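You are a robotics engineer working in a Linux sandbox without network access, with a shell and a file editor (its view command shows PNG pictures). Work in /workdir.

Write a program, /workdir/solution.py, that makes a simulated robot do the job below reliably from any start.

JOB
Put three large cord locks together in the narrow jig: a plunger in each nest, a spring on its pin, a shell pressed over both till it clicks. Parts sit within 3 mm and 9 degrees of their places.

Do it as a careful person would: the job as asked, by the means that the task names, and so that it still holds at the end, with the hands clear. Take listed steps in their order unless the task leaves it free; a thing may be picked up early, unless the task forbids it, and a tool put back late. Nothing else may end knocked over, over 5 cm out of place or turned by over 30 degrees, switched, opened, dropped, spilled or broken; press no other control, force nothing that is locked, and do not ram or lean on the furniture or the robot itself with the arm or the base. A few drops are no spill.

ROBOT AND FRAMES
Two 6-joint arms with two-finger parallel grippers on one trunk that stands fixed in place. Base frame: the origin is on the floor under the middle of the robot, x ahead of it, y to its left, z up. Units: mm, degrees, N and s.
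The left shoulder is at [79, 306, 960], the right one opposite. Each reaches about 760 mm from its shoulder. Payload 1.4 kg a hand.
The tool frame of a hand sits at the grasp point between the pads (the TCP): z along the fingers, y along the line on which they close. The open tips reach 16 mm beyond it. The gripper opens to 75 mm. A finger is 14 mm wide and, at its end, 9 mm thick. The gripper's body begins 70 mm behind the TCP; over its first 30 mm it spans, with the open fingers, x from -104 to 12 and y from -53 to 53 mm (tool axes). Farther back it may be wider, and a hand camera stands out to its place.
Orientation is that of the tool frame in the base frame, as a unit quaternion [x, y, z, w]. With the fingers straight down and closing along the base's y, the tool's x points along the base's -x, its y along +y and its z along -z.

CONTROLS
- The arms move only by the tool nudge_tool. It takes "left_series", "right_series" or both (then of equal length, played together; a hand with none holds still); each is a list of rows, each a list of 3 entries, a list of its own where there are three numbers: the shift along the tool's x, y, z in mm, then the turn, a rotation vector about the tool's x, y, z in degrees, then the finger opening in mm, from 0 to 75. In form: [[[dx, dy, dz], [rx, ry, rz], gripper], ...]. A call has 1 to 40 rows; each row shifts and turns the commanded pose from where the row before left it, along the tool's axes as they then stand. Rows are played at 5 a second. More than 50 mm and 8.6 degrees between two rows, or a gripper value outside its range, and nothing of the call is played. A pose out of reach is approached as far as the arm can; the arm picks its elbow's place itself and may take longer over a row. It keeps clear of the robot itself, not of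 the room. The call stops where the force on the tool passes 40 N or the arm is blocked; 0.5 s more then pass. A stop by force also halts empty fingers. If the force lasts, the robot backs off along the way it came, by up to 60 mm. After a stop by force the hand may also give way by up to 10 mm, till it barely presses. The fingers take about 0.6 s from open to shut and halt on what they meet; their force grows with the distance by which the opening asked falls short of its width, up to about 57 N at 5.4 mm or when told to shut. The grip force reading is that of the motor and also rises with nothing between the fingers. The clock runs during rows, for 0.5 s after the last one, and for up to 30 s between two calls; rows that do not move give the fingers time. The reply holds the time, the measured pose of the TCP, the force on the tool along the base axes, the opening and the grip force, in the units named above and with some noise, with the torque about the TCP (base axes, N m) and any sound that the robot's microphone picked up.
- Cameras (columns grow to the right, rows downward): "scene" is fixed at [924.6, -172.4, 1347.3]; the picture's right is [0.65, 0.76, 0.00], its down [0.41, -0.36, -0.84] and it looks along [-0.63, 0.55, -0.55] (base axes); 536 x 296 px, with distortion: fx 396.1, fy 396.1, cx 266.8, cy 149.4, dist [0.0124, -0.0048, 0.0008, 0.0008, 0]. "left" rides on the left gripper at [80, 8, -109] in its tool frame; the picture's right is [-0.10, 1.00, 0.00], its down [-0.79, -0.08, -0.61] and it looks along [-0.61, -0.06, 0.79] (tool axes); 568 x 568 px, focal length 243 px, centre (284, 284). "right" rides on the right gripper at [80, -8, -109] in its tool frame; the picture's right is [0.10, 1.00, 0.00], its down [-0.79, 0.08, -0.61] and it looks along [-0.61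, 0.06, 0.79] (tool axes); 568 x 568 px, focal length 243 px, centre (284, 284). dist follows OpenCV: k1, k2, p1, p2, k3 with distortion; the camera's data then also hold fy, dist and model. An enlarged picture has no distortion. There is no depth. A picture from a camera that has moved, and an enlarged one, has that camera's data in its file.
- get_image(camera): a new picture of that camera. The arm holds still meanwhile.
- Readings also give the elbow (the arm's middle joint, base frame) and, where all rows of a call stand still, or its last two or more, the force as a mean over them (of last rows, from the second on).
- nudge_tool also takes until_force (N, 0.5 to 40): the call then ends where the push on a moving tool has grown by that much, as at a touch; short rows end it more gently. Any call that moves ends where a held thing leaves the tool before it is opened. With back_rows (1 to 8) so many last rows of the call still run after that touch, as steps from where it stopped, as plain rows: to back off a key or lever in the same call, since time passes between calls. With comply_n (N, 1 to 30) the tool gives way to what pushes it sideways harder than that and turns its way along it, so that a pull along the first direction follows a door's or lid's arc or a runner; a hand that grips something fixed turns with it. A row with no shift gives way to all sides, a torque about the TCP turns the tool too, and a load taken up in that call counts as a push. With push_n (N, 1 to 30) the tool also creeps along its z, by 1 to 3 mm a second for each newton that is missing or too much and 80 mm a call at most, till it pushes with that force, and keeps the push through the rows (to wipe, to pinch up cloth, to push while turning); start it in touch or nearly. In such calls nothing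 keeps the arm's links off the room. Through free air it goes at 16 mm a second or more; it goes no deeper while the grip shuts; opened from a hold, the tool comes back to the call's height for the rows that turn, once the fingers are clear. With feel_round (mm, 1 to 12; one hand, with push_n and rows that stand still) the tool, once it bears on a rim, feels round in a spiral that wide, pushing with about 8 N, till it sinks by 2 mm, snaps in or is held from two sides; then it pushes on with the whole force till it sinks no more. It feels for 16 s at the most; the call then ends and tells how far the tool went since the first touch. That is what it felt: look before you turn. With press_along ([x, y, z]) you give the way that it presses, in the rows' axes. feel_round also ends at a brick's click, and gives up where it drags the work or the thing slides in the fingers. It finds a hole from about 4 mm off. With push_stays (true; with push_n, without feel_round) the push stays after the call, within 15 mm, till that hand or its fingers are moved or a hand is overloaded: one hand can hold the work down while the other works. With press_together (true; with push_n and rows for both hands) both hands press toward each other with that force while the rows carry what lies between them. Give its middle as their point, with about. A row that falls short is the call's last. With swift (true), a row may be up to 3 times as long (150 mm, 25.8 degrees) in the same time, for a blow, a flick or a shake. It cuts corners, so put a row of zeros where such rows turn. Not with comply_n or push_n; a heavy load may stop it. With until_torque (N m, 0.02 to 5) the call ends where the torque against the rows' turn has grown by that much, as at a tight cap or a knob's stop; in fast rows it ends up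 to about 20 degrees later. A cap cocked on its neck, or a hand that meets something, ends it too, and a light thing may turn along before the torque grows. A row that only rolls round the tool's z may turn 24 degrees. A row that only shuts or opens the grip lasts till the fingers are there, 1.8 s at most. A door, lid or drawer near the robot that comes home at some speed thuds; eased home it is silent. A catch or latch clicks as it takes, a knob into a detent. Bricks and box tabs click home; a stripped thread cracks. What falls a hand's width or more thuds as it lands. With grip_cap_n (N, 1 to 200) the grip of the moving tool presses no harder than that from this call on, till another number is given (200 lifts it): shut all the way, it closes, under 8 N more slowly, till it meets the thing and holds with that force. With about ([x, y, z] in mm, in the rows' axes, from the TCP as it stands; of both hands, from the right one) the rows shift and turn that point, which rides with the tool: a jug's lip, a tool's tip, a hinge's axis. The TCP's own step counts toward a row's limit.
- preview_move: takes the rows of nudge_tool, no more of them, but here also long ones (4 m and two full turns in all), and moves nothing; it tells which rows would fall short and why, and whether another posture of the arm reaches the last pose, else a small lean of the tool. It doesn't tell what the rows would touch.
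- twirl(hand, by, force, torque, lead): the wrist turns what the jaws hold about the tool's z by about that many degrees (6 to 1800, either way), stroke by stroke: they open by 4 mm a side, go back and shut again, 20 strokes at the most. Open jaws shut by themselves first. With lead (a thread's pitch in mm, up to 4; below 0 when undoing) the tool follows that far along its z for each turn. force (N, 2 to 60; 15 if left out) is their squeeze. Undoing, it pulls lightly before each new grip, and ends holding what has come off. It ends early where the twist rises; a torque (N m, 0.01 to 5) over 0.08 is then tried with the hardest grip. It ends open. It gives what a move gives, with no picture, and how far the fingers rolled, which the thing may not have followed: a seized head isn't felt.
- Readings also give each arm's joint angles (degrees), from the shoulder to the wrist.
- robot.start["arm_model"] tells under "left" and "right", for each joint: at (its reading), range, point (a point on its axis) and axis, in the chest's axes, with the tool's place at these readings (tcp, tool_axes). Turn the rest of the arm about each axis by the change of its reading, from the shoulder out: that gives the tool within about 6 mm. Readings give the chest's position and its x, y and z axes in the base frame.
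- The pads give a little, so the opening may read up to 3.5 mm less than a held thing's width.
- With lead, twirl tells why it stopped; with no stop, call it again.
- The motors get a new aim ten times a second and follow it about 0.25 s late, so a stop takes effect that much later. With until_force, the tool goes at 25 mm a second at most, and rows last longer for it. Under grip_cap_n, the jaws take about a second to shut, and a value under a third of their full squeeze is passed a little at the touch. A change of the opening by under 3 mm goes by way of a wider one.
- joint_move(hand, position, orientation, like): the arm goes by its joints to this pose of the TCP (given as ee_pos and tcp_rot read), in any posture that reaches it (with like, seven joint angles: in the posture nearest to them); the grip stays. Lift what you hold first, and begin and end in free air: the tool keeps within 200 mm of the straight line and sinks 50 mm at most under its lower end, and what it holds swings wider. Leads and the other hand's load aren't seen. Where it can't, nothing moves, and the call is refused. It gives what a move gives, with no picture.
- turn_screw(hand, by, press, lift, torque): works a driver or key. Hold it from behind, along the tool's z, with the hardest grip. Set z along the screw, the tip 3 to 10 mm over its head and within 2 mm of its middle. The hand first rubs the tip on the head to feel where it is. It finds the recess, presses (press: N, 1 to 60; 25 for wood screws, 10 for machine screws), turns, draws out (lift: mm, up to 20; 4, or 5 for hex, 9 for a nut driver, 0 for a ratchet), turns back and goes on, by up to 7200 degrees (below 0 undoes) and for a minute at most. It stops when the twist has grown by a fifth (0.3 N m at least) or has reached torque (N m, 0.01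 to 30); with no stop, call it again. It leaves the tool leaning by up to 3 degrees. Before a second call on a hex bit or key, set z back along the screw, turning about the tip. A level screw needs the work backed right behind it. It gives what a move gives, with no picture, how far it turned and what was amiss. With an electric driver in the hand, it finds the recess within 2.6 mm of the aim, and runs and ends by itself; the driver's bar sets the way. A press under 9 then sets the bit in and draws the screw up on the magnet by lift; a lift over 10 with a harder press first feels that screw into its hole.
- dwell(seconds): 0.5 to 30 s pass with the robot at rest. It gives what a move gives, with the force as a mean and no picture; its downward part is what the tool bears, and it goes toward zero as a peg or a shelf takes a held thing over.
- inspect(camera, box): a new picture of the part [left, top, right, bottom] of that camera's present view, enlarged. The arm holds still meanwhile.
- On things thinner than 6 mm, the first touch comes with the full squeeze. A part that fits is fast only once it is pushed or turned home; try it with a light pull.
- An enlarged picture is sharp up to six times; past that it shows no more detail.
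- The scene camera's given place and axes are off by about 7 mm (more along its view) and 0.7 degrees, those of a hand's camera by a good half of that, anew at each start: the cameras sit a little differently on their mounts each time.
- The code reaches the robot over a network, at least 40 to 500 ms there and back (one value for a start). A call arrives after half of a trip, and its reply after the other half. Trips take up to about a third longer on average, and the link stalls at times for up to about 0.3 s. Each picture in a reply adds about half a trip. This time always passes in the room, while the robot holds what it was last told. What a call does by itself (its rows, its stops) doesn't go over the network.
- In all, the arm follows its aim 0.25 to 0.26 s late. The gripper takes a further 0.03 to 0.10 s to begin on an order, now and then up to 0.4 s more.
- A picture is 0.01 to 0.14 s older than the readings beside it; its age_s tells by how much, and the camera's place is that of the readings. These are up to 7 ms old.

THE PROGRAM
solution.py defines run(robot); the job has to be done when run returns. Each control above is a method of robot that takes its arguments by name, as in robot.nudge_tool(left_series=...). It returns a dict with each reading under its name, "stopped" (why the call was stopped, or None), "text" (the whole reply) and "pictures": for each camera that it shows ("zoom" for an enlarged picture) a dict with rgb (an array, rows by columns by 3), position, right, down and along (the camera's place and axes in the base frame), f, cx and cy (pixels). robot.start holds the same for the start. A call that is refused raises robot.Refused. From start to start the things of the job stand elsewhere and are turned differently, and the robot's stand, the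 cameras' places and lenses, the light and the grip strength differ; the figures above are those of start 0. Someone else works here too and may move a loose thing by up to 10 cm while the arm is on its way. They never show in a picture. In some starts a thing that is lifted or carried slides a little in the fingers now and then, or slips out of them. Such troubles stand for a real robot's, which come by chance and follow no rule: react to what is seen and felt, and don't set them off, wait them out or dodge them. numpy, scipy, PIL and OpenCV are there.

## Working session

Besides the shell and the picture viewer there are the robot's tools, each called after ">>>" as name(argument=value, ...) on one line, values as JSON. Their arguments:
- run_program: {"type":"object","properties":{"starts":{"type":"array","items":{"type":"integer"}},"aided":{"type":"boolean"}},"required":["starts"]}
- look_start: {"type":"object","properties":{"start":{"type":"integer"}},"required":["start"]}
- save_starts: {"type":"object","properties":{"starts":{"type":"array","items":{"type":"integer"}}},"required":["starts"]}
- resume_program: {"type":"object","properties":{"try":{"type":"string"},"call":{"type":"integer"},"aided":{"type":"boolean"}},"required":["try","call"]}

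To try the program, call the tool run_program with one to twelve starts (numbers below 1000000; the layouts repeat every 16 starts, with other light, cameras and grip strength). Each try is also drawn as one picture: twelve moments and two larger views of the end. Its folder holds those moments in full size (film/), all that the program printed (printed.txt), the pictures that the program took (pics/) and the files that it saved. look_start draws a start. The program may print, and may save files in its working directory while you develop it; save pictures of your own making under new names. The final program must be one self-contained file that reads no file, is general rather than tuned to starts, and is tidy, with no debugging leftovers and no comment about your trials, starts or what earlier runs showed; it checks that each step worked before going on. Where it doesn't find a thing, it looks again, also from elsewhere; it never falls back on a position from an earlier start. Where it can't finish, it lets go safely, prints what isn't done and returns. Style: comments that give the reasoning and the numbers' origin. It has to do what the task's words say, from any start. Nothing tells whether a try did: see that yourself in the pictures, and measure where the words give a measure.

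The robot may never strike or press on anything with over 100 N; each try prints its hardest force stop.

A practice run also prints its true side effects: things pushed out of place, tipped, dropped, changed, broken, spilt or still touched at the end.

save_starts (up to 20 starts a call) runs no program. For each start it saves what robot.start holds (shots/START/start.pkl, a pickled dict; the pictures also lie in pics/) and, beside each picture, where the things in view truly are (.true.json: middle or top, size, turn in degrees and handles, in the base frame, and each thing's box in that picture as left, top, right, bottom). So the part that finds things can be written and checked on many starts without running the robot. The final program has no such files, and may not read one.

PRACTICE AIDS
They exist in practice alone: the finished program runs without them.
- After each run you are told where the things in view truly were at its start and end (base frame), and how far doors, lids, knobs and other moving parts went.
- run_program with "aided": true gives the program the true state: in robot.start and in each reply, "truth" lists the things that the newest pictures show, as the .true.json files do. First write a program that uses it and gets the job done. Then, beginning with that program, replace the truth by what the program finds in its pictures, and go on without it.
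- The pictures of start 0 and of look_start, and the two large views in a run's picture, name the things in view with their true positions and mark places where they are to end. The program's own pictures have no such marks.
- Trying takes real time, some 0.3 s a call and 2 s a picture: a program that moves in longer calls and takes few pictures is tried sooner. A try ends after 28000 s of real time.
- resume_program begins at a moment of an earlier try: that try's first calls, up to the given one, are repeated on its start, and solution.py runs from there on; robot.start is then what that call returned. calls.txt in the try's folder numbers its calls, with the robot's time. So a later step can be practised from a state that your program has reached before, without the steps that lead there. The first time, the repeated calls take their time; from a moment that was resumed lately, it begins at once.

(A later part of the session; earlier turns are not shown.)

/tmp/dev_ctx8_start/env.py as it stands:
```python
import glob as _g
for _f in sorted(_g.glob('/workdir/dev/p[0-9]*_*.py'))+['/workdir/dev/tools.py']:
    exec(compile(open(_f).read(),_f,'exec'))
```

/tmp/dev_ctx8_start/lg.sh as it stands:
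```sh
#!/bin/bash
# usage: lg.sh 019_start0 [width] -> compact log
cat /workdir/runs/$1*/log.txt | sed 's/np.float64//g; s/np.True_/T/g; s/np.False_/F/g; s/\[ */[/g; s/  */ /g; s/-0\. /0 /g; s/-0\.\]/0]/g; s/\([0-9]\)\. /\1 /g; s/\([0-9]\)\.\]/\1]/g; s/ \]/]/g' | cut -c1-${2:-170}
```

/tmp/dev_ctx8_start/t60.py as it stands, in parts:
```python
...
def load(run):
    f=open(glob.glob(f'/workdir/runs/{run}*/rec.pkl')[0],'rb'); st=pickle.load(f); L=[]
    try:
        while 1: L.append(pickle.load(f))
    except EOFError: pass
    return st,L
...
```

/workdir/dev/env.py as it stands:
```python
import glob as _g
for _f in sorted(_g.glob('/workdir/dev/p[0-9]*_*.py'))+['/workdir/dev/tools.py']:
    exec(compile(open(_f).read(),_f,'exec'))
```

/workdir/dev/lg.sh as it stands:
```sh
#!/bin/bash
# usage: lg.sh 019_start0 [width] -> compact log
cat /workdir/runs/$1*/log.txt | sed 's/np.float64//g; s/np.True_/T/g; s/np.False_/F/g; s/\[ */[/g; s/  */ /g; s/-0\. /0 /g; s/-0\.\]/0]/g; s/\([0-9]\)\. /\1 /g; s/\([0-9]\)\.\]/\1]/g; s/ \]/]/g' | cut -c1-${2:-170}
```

```bash
cd /workdir/dev; ./lg.sh 027_start6 190 | head -230
```

```text
 grip 1 14 14.5 
 grip 4 14 13.8 
survey 11 [578 1 740] board [0.5 -138 0] leaflet [7.4 143.9 0] cpu 14
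order ['pl2', 'sp2', 'sh2', 'pl1', 'sp1', 'sh1', 'pl0', 'sp0', 'sh0'] cpu 1
review t=9
 note 25 cpu 40 unsure set()
 found shell [50.8 -155.3 23] up [-0.1 0 1] doubt 0.0 nest None home False
 found plunger [184.5 -99 11.4] up [0 0 1] doubt 0.0 nest None home False
 found shell [-5.8 -49 14] up [0.1 0 1] doubt 0.0 nest None home False
 found plunger [-44.3 -188 20.4] up [0 0 1] doubt 0.0 nest None home False
 found shell [-77.6 -59.3 6.5] up [0 1 0] doubt 0.0 nest None home False
 found plunger [-180.7 -40.5 11.4] up [0 0 1] doubt 0.0 nest None home False
 found plunger [-228.4 -319.5 15.4] up [-1 0 0] doubt 0.9 nest None home False
 found spring [-77.3 -172.1 17.4] up [0 0 1] doubt 0.0 nest None home False
 found spring [-117.8 -287.4 8.4] up [0 0 1] doubt 0.0 nest None home False
 found spring [-148.5 -64.2 8.4] up [0 0 1] doubt 0.0 nest None home False
 found spring [10.1 -181.5 11.6] up [0 1 0] doubt 0.0 nest None home False
FETCH plunger 2 t=9 call 25
 grasp left cost 34.1 (seat 0.7) [-228.4 -319.5 15.4] axis [0 -1 0] tilt 9 rough True stroke None cpu 29
 fix 27 left 0.95
 fix 29 left 0.0
 obs 33 jigo- brdo- fngs-
Setback: the plunger does not lie where it was seen
review t=76
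 note 49 cpu 34 unsure set()
FETCH plunger 2 t=84 call 49
 grasp left cost 4.5 (seat 1.4) [-180.7 -40.5 11.4] axis [0 1 0] tilt 48 rough False stroke None cpu 0
 fix 51 left 0.93
 obs 55 jigo85 brdo- fngs99
 obs 55 plo84 pls95
 confirm 55 plunger [-180.5 -40.4 11.5] up [0 0 1] doubt 0.6 nest None home False moved [0.2 -0.1 0.1]
 grasp left cost 4.9 (seat 1.4) [-180.5 -40.4 11.5] axis [0 1 0] tilt 48 rough False stroke None cpu 0
 obs 58 jigo- brdo- fngs98 pls94 plo86
 at 18.1 miss [-1.6 1.9 -1.4 0.9 -0.1 0.9] side -0.4 F1 n1 
 obs 61 jigo- brdo- fngs100 pls97 plo86
 at 0.0 miss [0.7 2.1 0.3 0 -0.2 2.1] side -0.7 F2 n1 
 BLOCKED
 obs 65 jigo- brdo- fngs99 pls90 plo84
 at 18.1 miss [-0.1 -0.1 -0.3 0.2 -0.2 -0.1] side -0.2 F2 n1 
 obs 68 jigo- brdo- fngs100 pls99 plo88
 at 0.0 miss [-0.5 1.4 -0.2 -0.3 -0.3 0.4] side -0.2 F1 n1 
 grip 69 0 5.0 
 obs 72 jigo- brdo- fngs100 pls100 plo72
 target t=145 final True [68.5 0 28.8] up [0 0 1] tilt 48 cpu 0
 fix 75 left 0.93
 obs 77 jigo90 fngs93 pls98 plo90
 obs 80 jigo85 fngs85 pls100 plo94
 at 10.0 miss [1 1.7 2.1 1.4 -0.4 0.4] side 1.4 F2 n1 
 obs 86 jigo89 fngs87 pls99 plo96
 at 10.0 miss [0.6 0.9 -0.8 0.7 1.2 -0.2] side 0.7 F1 n4 
 obs 89 jigo87 fngs78 pls97 plo94
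 at 10.0 miss [0 0.1 0.2 1.1 0 -0.2] side 0.1 F2 n1 
 obs 92 jigo88 fngs77 pls97 plo91
 at 1.0 miss [1.9 0.3 2.5 1.1 -1.2 -0.3] side -0.3 F4 n1 
 grip 93 14.0 14.2 
 obs 96 jigo91 fngs83
 seek shell 0.22 [6.4 -0.3 -8.6 -0.3 -9.4 -5.3] cpu 1.1
 seek plunger 0.96 [-0.5 0.1 -3.9 -0.4 -0.3 0.3] cpu 1.0
 obs 96 jigo91 fngs83 plo95 pls97
 examine 96 2 [('plunger', True, False, '[-0.5 0.1 0.1]')]
FETCH spring 2 t=185 call 96
 grasp right cost 30.3 (seat 0.6) [10.1 -181.5 11.6] axis [1 0 0] tilt 51 rough True stroke None cpu 21
 fix 100 right 0.97
 fix 102 right 0.97
 obs 106 jigo- brdo92 fngs97
Setback: the spring does not lie where it was seen
review t=238
 note 122 cpu 32 unsure set()
 found spring [-12.1 -181.4 11.6] up [0 1 0] doubt 0.0 nest None home False
FETCH spring 2 t=243 call 122
 grasp left cost 33.8 (seat 0.6) [-12.1 -181.4 11.6] axis [1 0 0] tilt 24 rough True stroke None cpu 20
 fix 125 left 0.92
 obs 129 jigo- brdo85 fngs83
Setback: the spring does not lie where it was seen
review t=290
 note 145 cpu 29 unsure set()
FETCH spring 2 t=299 call 145
 grasp right cost 1.2 (seat 0.6) [-148.5 -64.2 8.4] axis [0.3 0.9 0] tilt 45 rough False stroke None cpu 1
 fix 147 right 0.95
 obs 151 jigo91 brdo88 fngs90
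 obs 151 spo100 sps99 | sp [1 -0.3 -0.3] [0 0 0]
 confirm 151 spring [-149.4 -63.8 8.1] up [0 0 1] doubt 0.0 nest None home False moved [-0.4 0.9 -0.3]
 grasp right cost 1.2 (seat 0.6) [-149.4 -63.8 8.1] axis [0 1 0] tilt 45 rough False stroke None cpu 0
 fix 153 right 0.96
 obs 156 jigo89 brdo77 fngs92 sps100 spo95
 at 14.6 miss [0.8 -2 0.5 0.3 0.3 -1.2] side -1.0 F2 n1 
 obs 159 jigo92 brdo75 fngs95 sps98 spo98
 at 0.0 miss [-0.1 -1.6 0.1 -0.1 0 -0.9] side -1.1 F2 n1 
 grip 160 0 3.7 
 obs 163 jigo92 brdo66 fngs88 sps100 spo100
 target t=356 final True [68 0.2 40.7] up [0 0 1] tilt 45 cpu 0
 fix 165 right 0.95
 obs 167 jigo86 fngs82 pls99 plo99 sps- spo86
 obs 170 jigo90 fngs64 pls97 plo95 sps- spo74 | tool [-1.7 0 -0.1] [0.2 0 0.1]
 at 12.3 miss [-1.1 -0.2 -1.1 -0.3 0 0.9] side 1.0 F1 n1 
 obs 174 jigo90 fngs63 pls98 plo95 sps82 spo75
 at 12.3 miss [-1.2 -1.1 0.4 -0.5 0.1 0.7] side 0.8 F1 n2 
 obs 177 jigo91 fngs63 pls98 plo96 sps- spo80 | sp [0.7 0 0.7] [0 0 0]
 at 12.3 miss [-0.3 0.2 -1.3 -0.2 0.1 0.7] side 0.3 F1 n1 
 obs 180 jigo90 fngs65 sps- spo77
 at 5.0 miss [0.1 2.9 3.4 0.5 -0.1 0.8] side 0.6 F2 n1 
 BLOCKED
 obs 184 jigo91 fngs63 pls97 plo94 sps- spo75
 at 12.3 miss [-0.8 -1.2 -0.8 -0.5 0.1 0.7] side 0.5 F1 n1 
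 obs 188 jigo90 fngs58 pls98 plo95 sps- spo82
 at 12.3 miss [-0.6 0.5 0.7 -0.2 0 0.7] side 0.7 F0 n2 
 obs 191 jigo90 fngs64 pls99 plo95 sps- spo71
 at 12.3 miss [-0.2 -0.5 -1.6 -0.5 0.1 0.6] side 0.1 F1 n1 
 obs 194 jigo90 fngs63 sps- spo84
 at 5.0 miss [0.4 2.8 3.1 0.6 -0.2 0.6] side 0.3 F3 n1 
 BLOCKED
 obs 198 jigo91 fngs64 pls98 plo96 sps- spo80
 at 12.3 miss [-0.4 -0.8 -1.9 -0.5 0.1 0.6] side 0.2 F1 n1 
 obs 204 jigo91 fngs59 pls96 plo95 sps- spo80
 at 12.3 miss [-0.5 0.3 0.5 -0.1 0.1 0.5] side 0.6 F1 n4 
 obs 208 jigo90 fngs61 pls96 plo95 sps- spo67
 seek spring 0.67 [-1.1 0.1 3.5 0.3 2.6 -0.3] cpu 1.0
 obs 208 jigo90 fngs61 pls96 plo95 sps86 spo82 | sp [1.4 -0.1 1.4] [0.2 0.9 -0.3]
 at 12.3 miss [2.6 1.2 -3.1 -2.7 2.6 0.5] side -2.2 F1 n2 
 obs 213 jigo92 fngs0 pls95 plo95 sps93 spo94 | sp [-1.6 0.1 -1.3] [-0.1 -0.4 0.1]
 at 12.3 miss [-0.2 0.3 1.7 0.6 0.1 -0.3] side 0.2 F1 n3 
 obs 216 jigo92 fngs0 sps91 spo75
 at 5.0 miss [-0.1 3.1 4.8 0.7 0.9 -0.2] side 0.9 F3 n1 
 BLOCKED
 obs 220 jigo93 fngs0 pls98 plo95 sps89 spo68
 seek spring 0.82 [3.5 0 1.1 0.6 -21.8 -0.4] cpu 1.1
 obs 220 jigo93 fngs0 pls99 plo95 sps88 spo81
Setback: the spring has turned in the fingers
 fix 222 right 0.95
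 obs 224 jigo95 fngs90 sps0 spo90 | sp [-2.2 0 -1.6] [-0.1 2.3 0.1]
 target t=449 final False [-5 -270 8.4] up [0 0 1] tilt 29 cpu 13
 fix 226 right 0.94
 obs 228 jigo- brdo- fngs90 sps0 spo100 | sp [-0.1 0 -0.3] [-0.1 2.2 0.1] | tool [1.2 -0.8 -1.4] [0.1 -0.2 0]
 obs 231 jigo- brdo- fngs93 sps99 spo100 | sp [1.5 0 -2.5] [0.1 0.5 0]
 at 5.0 miss [-1.5 0.4 0.2 0.1 0.8 0] side 1.6 F2 n1 
 slide 232 [0 0 -4.9] [-0.4 1.2 5.1] None
 grip 233 12.8 12.8 
 obs 238 jigo- brdo- fngs87
 obs 238 spo100 sps100 | sp [0.1 -0.8 -0.1] [0 0 0]
 confirm 238 spring [-7.2 -267.6 8.3] up [0 0 1] doubt 0.0 nest None home False moved [-0.1 1.3 -1.2]
FETCH spring 2 t=477 call 238
 grasp right cost 1.1 (seat 0.6) [-7.2 -267.6 8.3] axis [0.9 0.5 0] tilt 45 rough False stroke None cpu 0
 fix 240 right 0.91
 obs 244 jigo- brdo88 fngs90
 obs 244 spo100 sps100 | sp [-0.7 1.1 0] [0 0 0]
 confirm 244 spring [-7 -267.6 8.4] up [0 0 1] doubt 0.0 nest None home False moved [0.1 -0.2 0.1]
 grasp right cost 1.1 (seat 0.6) [-7 -267.6 8.4] axis [0.2 1 0] tilt 45 rough False stroke None cpu 0
 fix 246 right 0.96
 obs 249 jigo- brdo94 fngs96 sps100 spo99
 at 14.6 miss [0.5 0.5 1.1 -0.4 0.1 -0.9] side 0.1 F-1 n1 
 obs 252 jigo- brdo90 fngs97 sps100 spo90
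 at 0.0 miss [-0.2 0.4 0.3 -0.6 -0.1 -0.8] side 0.1 F3 n1 
 grip 253 0 3.9 
 obs 256 jigo- brdo94 fngs95 sps100 spo89 | sp [-0.8 0 -0.8] [0 0 0]
 target t=502 final True [68.7 -0.1 40.8] up [0 0 1] tilt 45 cpu 0
 fix 258 right 0.95
 obs 260 jigo89 fngs62 pls99 plo99 sps- spo100
 obs 263 jigo90 fngs55 pls97 plo94 sps- spo63
 seek spring 0.1 [-3.4 -0.1 1.8 -0.3 28.8 0.4] cpu 0.8
 at 12.3 miss [-1.4 -1.2 -0.6 0.5 0.2 -0.1] side 1.0 F1 n1 
 obs 267 jigo90 fngs58 pls98 plo95 sps- spo63
 seek spring 0.77 [3.3 -0.1 2.9 0.3 -15.4 -0.3] cpu 0.7
 obs 267 jigo90 fngs58 pls98 plo95 sps98 spo75
Setback: the spring has turned in the fingers
 fix 269 right 0.97
 obs 271 jigo89 fngs87 sps0 spo91 | sp [-3.3 0.1 -2.3] [-0.2 0.8 0.1]
 target t=527 final False [205 -210 8.4] up [0 0 1] tilt 30 cpu 14
 fix 273 right 1.0
 obs 275 jigo- brdo- fngs77 sps- spo100
 obs 278 jigo- brdo- fngs0 sps- spo100
 at 5.0 miss [-2.5 -1.2 0.9 -0.4 0 -0.1] side 1.2 F1 n1 
 slide 279 [0 0 -5.6] [-0.7 0.2 2.4] None
 grip 280 12.9 12.9 
 obs 285 jigo- brdo- fngs87
 obs 285 spo100 sps100
 confirm 285 spring [201.6 -208.3 8.4] up [0 0 1] doubt 0.0 nest None home False moved [-0.6 2.6 -0.5]
FETCH spring 2 t=556 call 285
 grasp right cost 1.1 (seat 0.6) [201.6 -208.3 8.4] axis [0 1 0] tilt 45 rough False stroke None cpu 0
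 fix 287 right 0.97
 obs 291 jigo- brdo- fngs85
 obs 291 spo100 sps100 | sp [1.9 0 -0.2] [0.1 0 0]
 confirm 291 spring [201.8 -208.2 8.2] up [0 0 1] doubt 0.0 nest None home False moved [0.2 -0.1 -0.2]
 grasp right cost 1.1 (seat 0.6) [201.8 -208.2 8.2] axis [0.5 0.9 0] tilt 45 rough False stroke None cpu 0
 fix 293 right 0.94
 obs 296 jigo- brdo- fngs90 sps100 spo95 | tool [1.1 -0.6 -1.2] [0.1 0.2 0]
 at 14.6 miss [-0.9 0.1 1.8 -0.1 0 0.7] side -1.1 F3 n1 
 obs 300 jigo- brdo- fngs90 sps100 spo95
 at 14.6 miss [0.2 1 -0.2 -0.3 -0.1 0.4] side 0.9 F2 n2 
 obs 303 jigo- brdo- fngs90 sps100 spo100
 at 0.0 miss [0.4 1.5 0.9 0.1 0.3 0] side 0.9 F2 n1 
 grip 304 0 3.4 
 obs 307 jigo- brdo- fngs84 sps- spo92 | sp [-0.7 0 -0.7] [0 0 0]
 target t=585 final True [68.8 0.1 40.8] up [0 0 1] tilt 45 cpu 0
 fix 309 right 0.95
 obs 311 jigo87 fngs67 pls98 plo99 sps- spo100
 obs 314 jigo90 fngs60 pls97 plo95 sps- spo59
 seek spring 0.1 [-8.6 -0.2 4.4 -0.4 49.1 0.9] cpu 1.0
 at 12.3 miss [-0.6 -0.1 -0.5 0.7 0 -0.1] side 0.6 F2 n1 
 obs 318 jigo90 fngs60 pls95 plo95 sps- spo62
 seek spring 0.0 [-9.3 -0.2 -4.9 0.1 -16.6 -0.1] cpu 0.8
 at 12.3 miss [-0.5 0.2 0.4 0 0.2 0] side 0.5 F1 n2 
 obs 321 jigo90 fngs62 pls99 plo95 sps- spo64 | sp [0.8 0 0.8] [0 0 0]
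 seek spring 0.0 [-9.8 0 -7 0.1 -23.4 0] cpu 0.6
 at 12.3 miss [-0.4 -0.3 -1.3 0.2 0.1 -0.1] side 0.3 F2 n1 
 obs 324 jigo90 fngs66 sps- spo73
 at 5.0 miss [0.2 3 2.2 0.8 0 -0.1] side 0.5 F2 n1 
 BLOCKED
 obs 329 jigo90 fngs59 pls99 plo95 sps63 spo67
 seek spring 0.89 [-8.9 0.2 -0.6 0.4 31 -0.5] cpu 1.0
 obs 329 jigo91 fngs59 pls98 plo95 sps83 spo0
Setback: the spring has turned in the fingers
 fix 331 right 0.97
 obs 333 jigo- fngs86 sps73 spo0 | sp [-1.3 0.1 -2.3] [0.1 -2.6 -0.1]
 seek spring 1.0 [9 -0.3 2.3 0.3 5.5 -1.1] cpu 0.8
 obs 333 jigo- fngs86 sps- spo100
 target t=625 final False [100 -270 8.4] up [0 0 1] tilt 77 cpu 11
 fix 336 right 0.18
 obs 338 jigo0 brdo0 fngs95 sps- spo93 | sp [0.2 0 0.9] [0 1.3 0.1] | tool [2.4 0.4 -0.8] [-0.8 -0.1 -0.2]
 obs 341 jigo0 brdo0 fngs90 sps- spo0
 seek spring 0.0 [-7.2 -0.1 -10.7 0.1 48.7 0.2] cpu 0.8
Setback: the spring is not where it should be
 fix 343 right 0.97
 obs 345 jigo- brdo- fngs93 sps- spo100 | sp [-0.5 0 0.5] [0 2.9 0]
 target t=658 final False [-80 -240 2.6] up [-0.9 0.5 0] tilt 9 cpu 0
 fix 348 right 0.96
 obs 350 jigo- brdo90 fngs88 sps100 spo100 | sp [-0.5 0 0.7] [0 2.5 0.1]
 obs 353 jigo- brdo92 fngs83 sps99 spo100
 at 5.0 miss [0.7 -0.4 1.7 -0.8 0.9 0] side -0.7 F2 n1 
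 slide 354 [0 0 -6.3] [-5.5 -1 13.4] None
 grip 355 12.4 12.8 
```

```bash
cd /workdir/dev; ./lg.sh 027_start5 190 | head -120
```

```text
 grip 1 14 14.6 
 grip 4 14 14.1 
survey 11 [647 77 740] board [14.7 -112.2 0] leaflet [-30.4 216.9 0] cpu 13
order ['pl2', 'sp2', 'sh2', 'pl1', 'sp1', 'sh1', 'pl0', 'sp0', 'sh0'] cpu 1
review t=10
 note 28 cpu 40 unsure set()
 found shell [70.4 -269.8 14] up [0.1 0 1] doubt 0.0 nest None home False
 found shell [118.9 -259 14] up [0.1 0 1] doubt 0.0 nest None home False
 found shell [-170.3 -172.9 14] up [-0.1 0 1] doubt 0.0 nest None home False
 found plunger [-68 -241.9 11.4] up [0 0 1] doubt 0.0 nest None home False
 found plunger [-124 -207.7 11.4] up [0 0 1] doubt 0.0 nest None home False
 found plunger [-49.5 -80.1 20.4] up [0 0 1] doubt 0.0 nest None home False
 found spring [133.8 -103.3 2.6] up [0 1 0] doubt 0.0 nest None home False
 found spring [-127.2 -157.6 8.4] up [0 0 1] doubt 0.0 nest None home False
 found spring [-224.3 -16.4 8.4] up [0 0 1] doubt 0.3 nest None home False
FETCH plunger 2 t=10 call 28
 grasp left cost 25.8 (seat 4.9) [-49.5 -80.1 20.4] axis [0 -1 0] tilt 51 rough True stroke None cpu 21
 fix 30 left 0.93
 fix 32 left 0.9
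 obs 36 jigo88 brdo85 fngs79
Setback: the plunger does not lie where it was seen
 grip 37 40.0 40.4 
review t=74
 note 56 cpu 33 unsure set()
 found plunger [-49.5 -80.1 20.4] up [0 0 1] doubt 5.0 nest None home False
 fix 58 left 0.87
 note 60 cpu 61 unsure set()
 found spring [92.7 -1.7 19.4] up [0 1 0] doubt 0.0 nest None home False
 fix 62 left 0.95
 note 65 cpu 57 unsure set()
 gone spring [92.7 -1.7 19.4] up [0 1 0] doubt 0.0 nest None home False
 fix 68 right 0.88
 note 70 cpu 13 unsure set()
 fix 72 right 0.93
 note 76 cpu 39 unsure set()
FETCH plunger 2 t=215 call 76
review t=215
 note 94 cpu 31 unsure set()
 fix 96 left 0.94
 note 99 cpu 67 unsure set()
 fix 102 right 0.95
 note 105 cpu 24 unsure set()
 gone spring [-224.3 -16.4 8.4] up [0 0 1] doubt 0.3 nest None home False
 fix 108 left 0.92
 note 110 cpu 19 unsure set()
 fix 113 right 0.93
 note 117 cpu 31 unsure set()
 found spring [123.9 -3.8 2.6] up [0 1 0] doubt 2.1 nest None home False
 fix 120 left 0.91
 note 122 cpu 16 unsure set()
 fix 124 left 0.95
 note 128 cpu 36 unsure set()
 fix 130 left 0.94
 note 131 cpu 2 unsure set()
 gone plunger [-49.5 -80.1 20.4] up [0 0 1] doubt 5.0 nest None home False
 found plunger [-283 106.1 15.3] up [-1 0 0] doubt 2.9 nest None home False
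 NO GRASP inf
Setback: no way was found to take a plunger
review t=521
 note 150 cpu 33 unsure set()
 gone spring [123.9 -3.8 2.6] up [0 1 0] doubt 2.1 nest None home False
 gone plunger [-283 106.1 15.3] up [-1 0 0] doubt 2.9 nest None home False
 found plunger [-49.5 -80.1 20.4] up [0 0 1] doubt 5.0 nest None home False
 found spring [-224.3 -16.4 8.4] up [0 0 1] doubt 0.0 nest None home False
 fix 152 left 0.94
 note 154 cpu 18 unsure set()
 fix 157 right 0.94
 note 159 cpu 14 unsure set()
 fix 161 right 0.88
 note 163 cpu 11 unsure set()
 fix 166 left 0.91
 note 169 cpu 62 unsure set()
FETCH plunger 2 t=638 call 169
review t=638
 note 187 cpu 24 unsure set()
 fix 189 left 0.91
 note 191 cpu 18 unsure {0}
 fix 193 left 0.94
 obs 195 jigo86 fngs99 | tool [-1.1 0.5 -1.4] [0.2 -0.5 -0.1]
 seek shell 0.0 [4.3 -0.1 -7.6 0.5 -5.8 2] cpu 1.2
 seek plunger 0.0 [-0.6 -0.1 -8.3 0 -13.2 0.5] cpu 1.2
 examine 195 0 []
FETCH plunger 2 t=730 call 195
review t=730
 note 213 cpu 30 unsure set()
 fix 215 left 0.88
 note 217 cpu 66 unsure {2}
 found spring [-42.2 -163.4 11.7] up [0 1 0] doubt 0.8 nest None home False
LIMIT
Not done: the plunger of nest 3.
Not done: the spring of nest 3.
Not done: the shell of nest 3.
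END 219 815.1
```

```bash
cd /workdir/dev; cat ws.py; python ws.py 027_start6 163 177 180 194 213 220; cp ../pics/m.png ../pics/m1.png; python ws.py 027_start5 36
```

```text
import sys,glob,cv2,numpy as np
run=glob.glob(f'/workdir/runs/{sys.argv[1]}*')[0]; fs=sorted(glob.glob(run+'/w*.jpg'))
want=[int(x) for x in sys.argv[2:]]
if len(want)==1 and want[0]<0: fs=fs[want[0]:]
else: fs=[f for f in fs if int(f[-8:-4]) in want]
ims=[cv2.resize(cv2.imread(f),(760,380),interpolation=cv2.INTER_AREA) for f in fs]
if len(ims)%2: ims.append(ims[0]*0)
cv2.imwrite('/workdir/pics/m.png',np.vstack([np.hstack(ims[i:i+2]) for i in range(0,len(ims),2)]))
```

View /workdir/pics/m1.png

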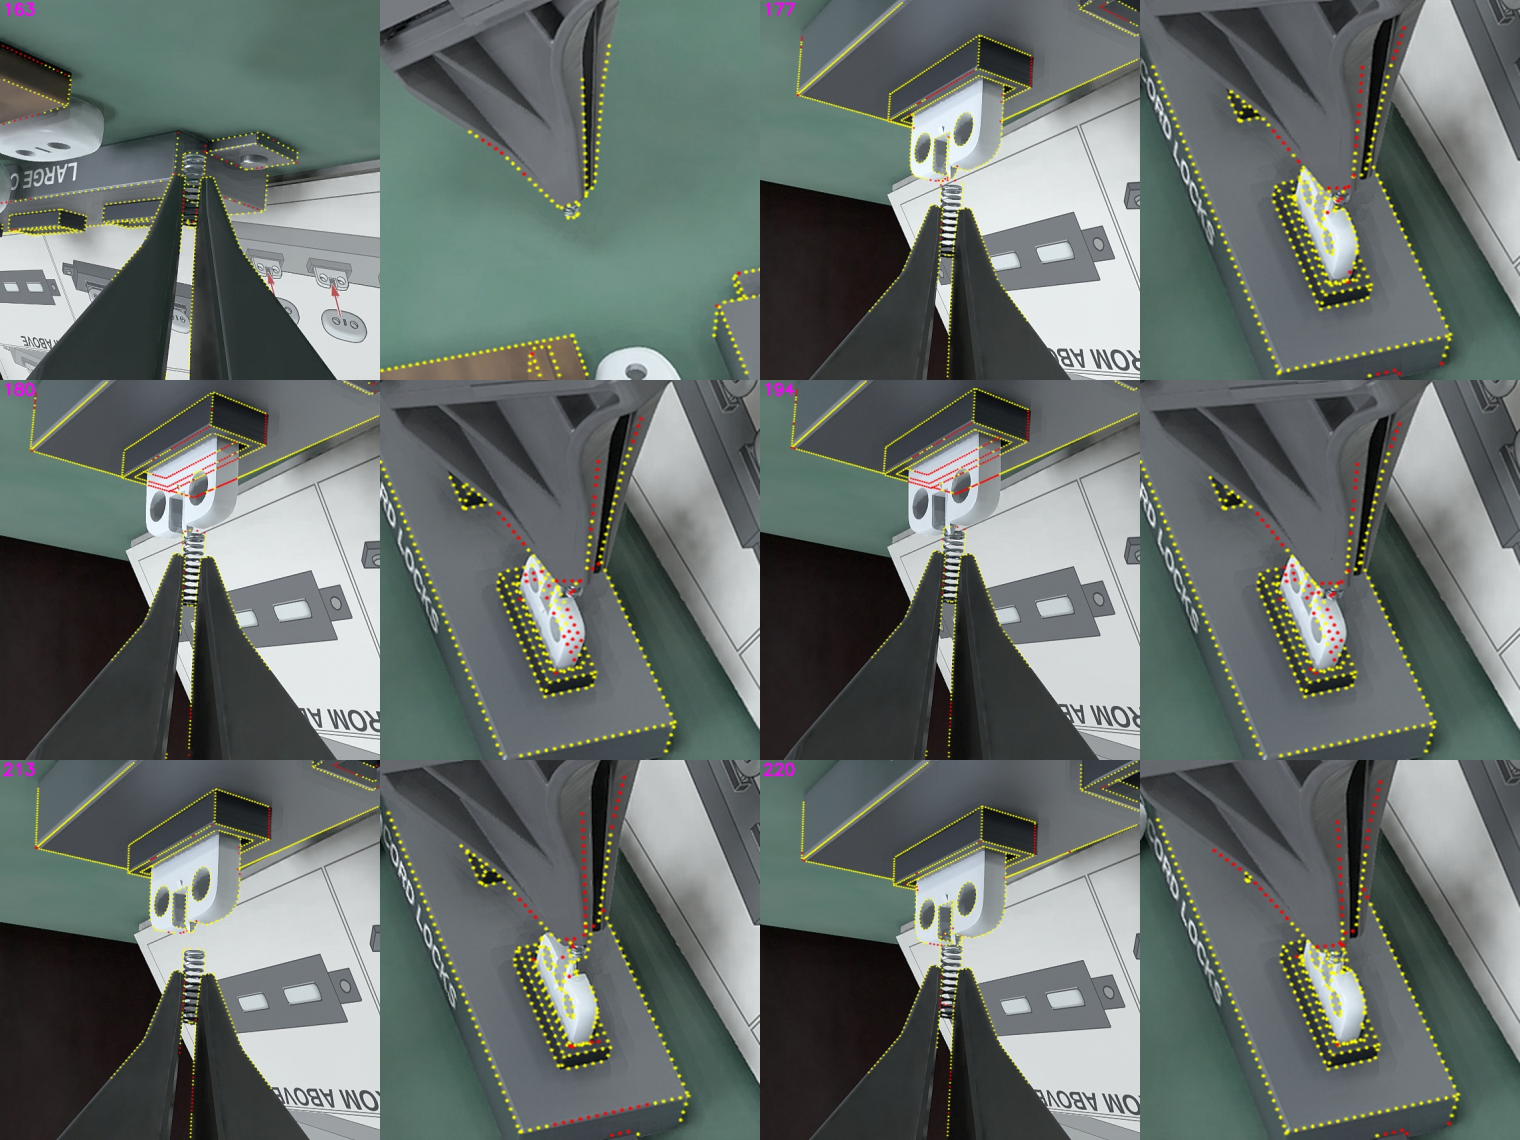

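View /workdir/pics/m.png

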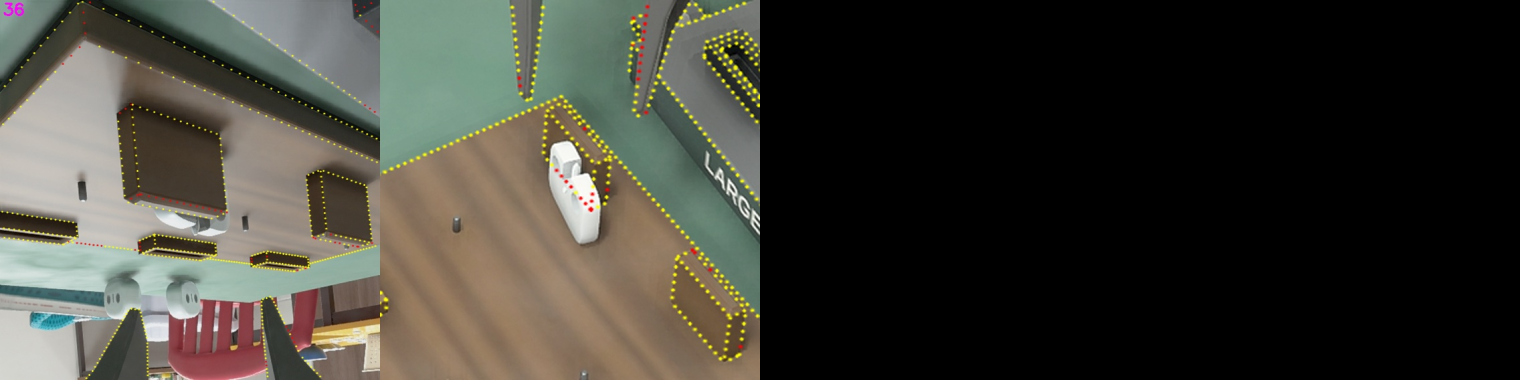

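```bash
cd /workdir/dev; cat t60.py t69.py; cat > t76.py <<'EOF'
import pickle,sys,glob,cv2,numpy as np
run=glob.glob(f'/workdir/runs/{sys.argv[1]}*')[0]; want=[int(x) for x in sys.argv[2:]]
f=open(run+'/rec.pkl','rb'); pickle.load(f); n=0; ims=[]
while n<max(want):
    nm,k,r=pickle.load(f); n+=1
    if n in want:
        im=r['pictures']['zoom']['rgb']; h,w=im.shape[:2]; s=h//4
        im=cv2.resize(im[h//2-s:h//2+s,w//2-s:w//2+s],(480,480),interpolation=cv2.INTER_CUBIC); im=(255*(im/255.)**0.8).astype(np.uint8); cv2.putText(im,str(n),(4,22),0,.8,(255,0,255),2); ims.append(im[...,::-1])
while len(ims)%4: ims.append(ims[0]*0)
cv2.imwrite('/workdir/pics/m.png',np.vstack([np.hstack(ims[i:i+4]) for i in range(0,len(ims),4)]))
EOF
python t76.py 027_start6 176 177 179 180 190 191 193 194 212 213 215 216
```

```text
from env import *
def load(run):
    f=open(glob.glob(f'/workdir/runs/{run}*/rec.pkl')[0],'rb'); st=pickle.load(f); L=[]
    try:
        while 1: L.append(pickle.load(f))
    except EOFError: pass
    return st,L
if __name__=='__main__':
  for run,lo,hi in(('019_start0',150,260),('020_start0',150,200),('020_start13',140,180),('021_start13',90,120)):
    st,L=load(run); ch=Chain(st,'left'); print(run)
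    ref=None; cmd=None
    for n,(nm,k,r) in enumerate(L,1):
        if nm!='nudge_tool' or 'left_series' not in k: continue
        if cmd is None: cmd=read_pose(st,'left')
        for s,t,g in k['left_series']: cmd=cmd@pose(rot(np.array(t)*DEG),s)
        T=read_pose(r,'left'); q=ch.inverse(T)[0]; d=ch.inverse(cmd)[0]-q; F=np.array(r['left_ft_force'])
        if F[2]<4: ref=d
        elif lo<=n<=hi:
            J=ch.jacobian(q); print(n,F,'dq',(d-ref)/DEG,'dz',(J[:3]@(d-ref)).round(1),'lever',J[2].round(),'compl',round((J[2]**2/STIFFNESS).sum(),2))
import sys,os,glob,pickle
run=glob.glob(f'/workdir/runs/{sys.argv[1]}*')[0]; os.makedirs(f'/tmp/rp{sys.argv[1]}',exist_ok=True); os.chdir(f'/tmp/rp{sys.argv[1]}')
exec(open(run+'/solution.py').read(),G:={'__name__':'x'}); globals().update({k:v for k,v in G.items() if k not in('run','print')})
G['shot']=lambda *a:None
H={}; exec(open('/workdir/dev/x_rec.py').read().split('def showgap')[0],H); G['Rec']=H['Rec']
LOG=[]; old=Arm.sync
def sync(s,reading=None):
    tool=s.tool
    if tool.cov is not tool.prior_cov and not s.bent and hasattr(s,'q'):
        after,before=np.linalg.inv(tool.cov),np.linalg.inv(tool.prior_cov)
        LOG.append((s.hand,G['_R'][0].n,s.q,s.travel,s.way.copy(),after-before,after@gap(tool.local,s.read)-before@gap(tool.prior,s.read)))
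        if len(LOG)%10==0: pickle.dump(LOG,open(f'/workdir/dev/gp_{sys.argv[1]}.pkl','wb'))
    old(s,reading)
Arm.sync=sync
try: G['run'](None,run+'/rec.pkl')
except SystemExit as e: print(e)
```

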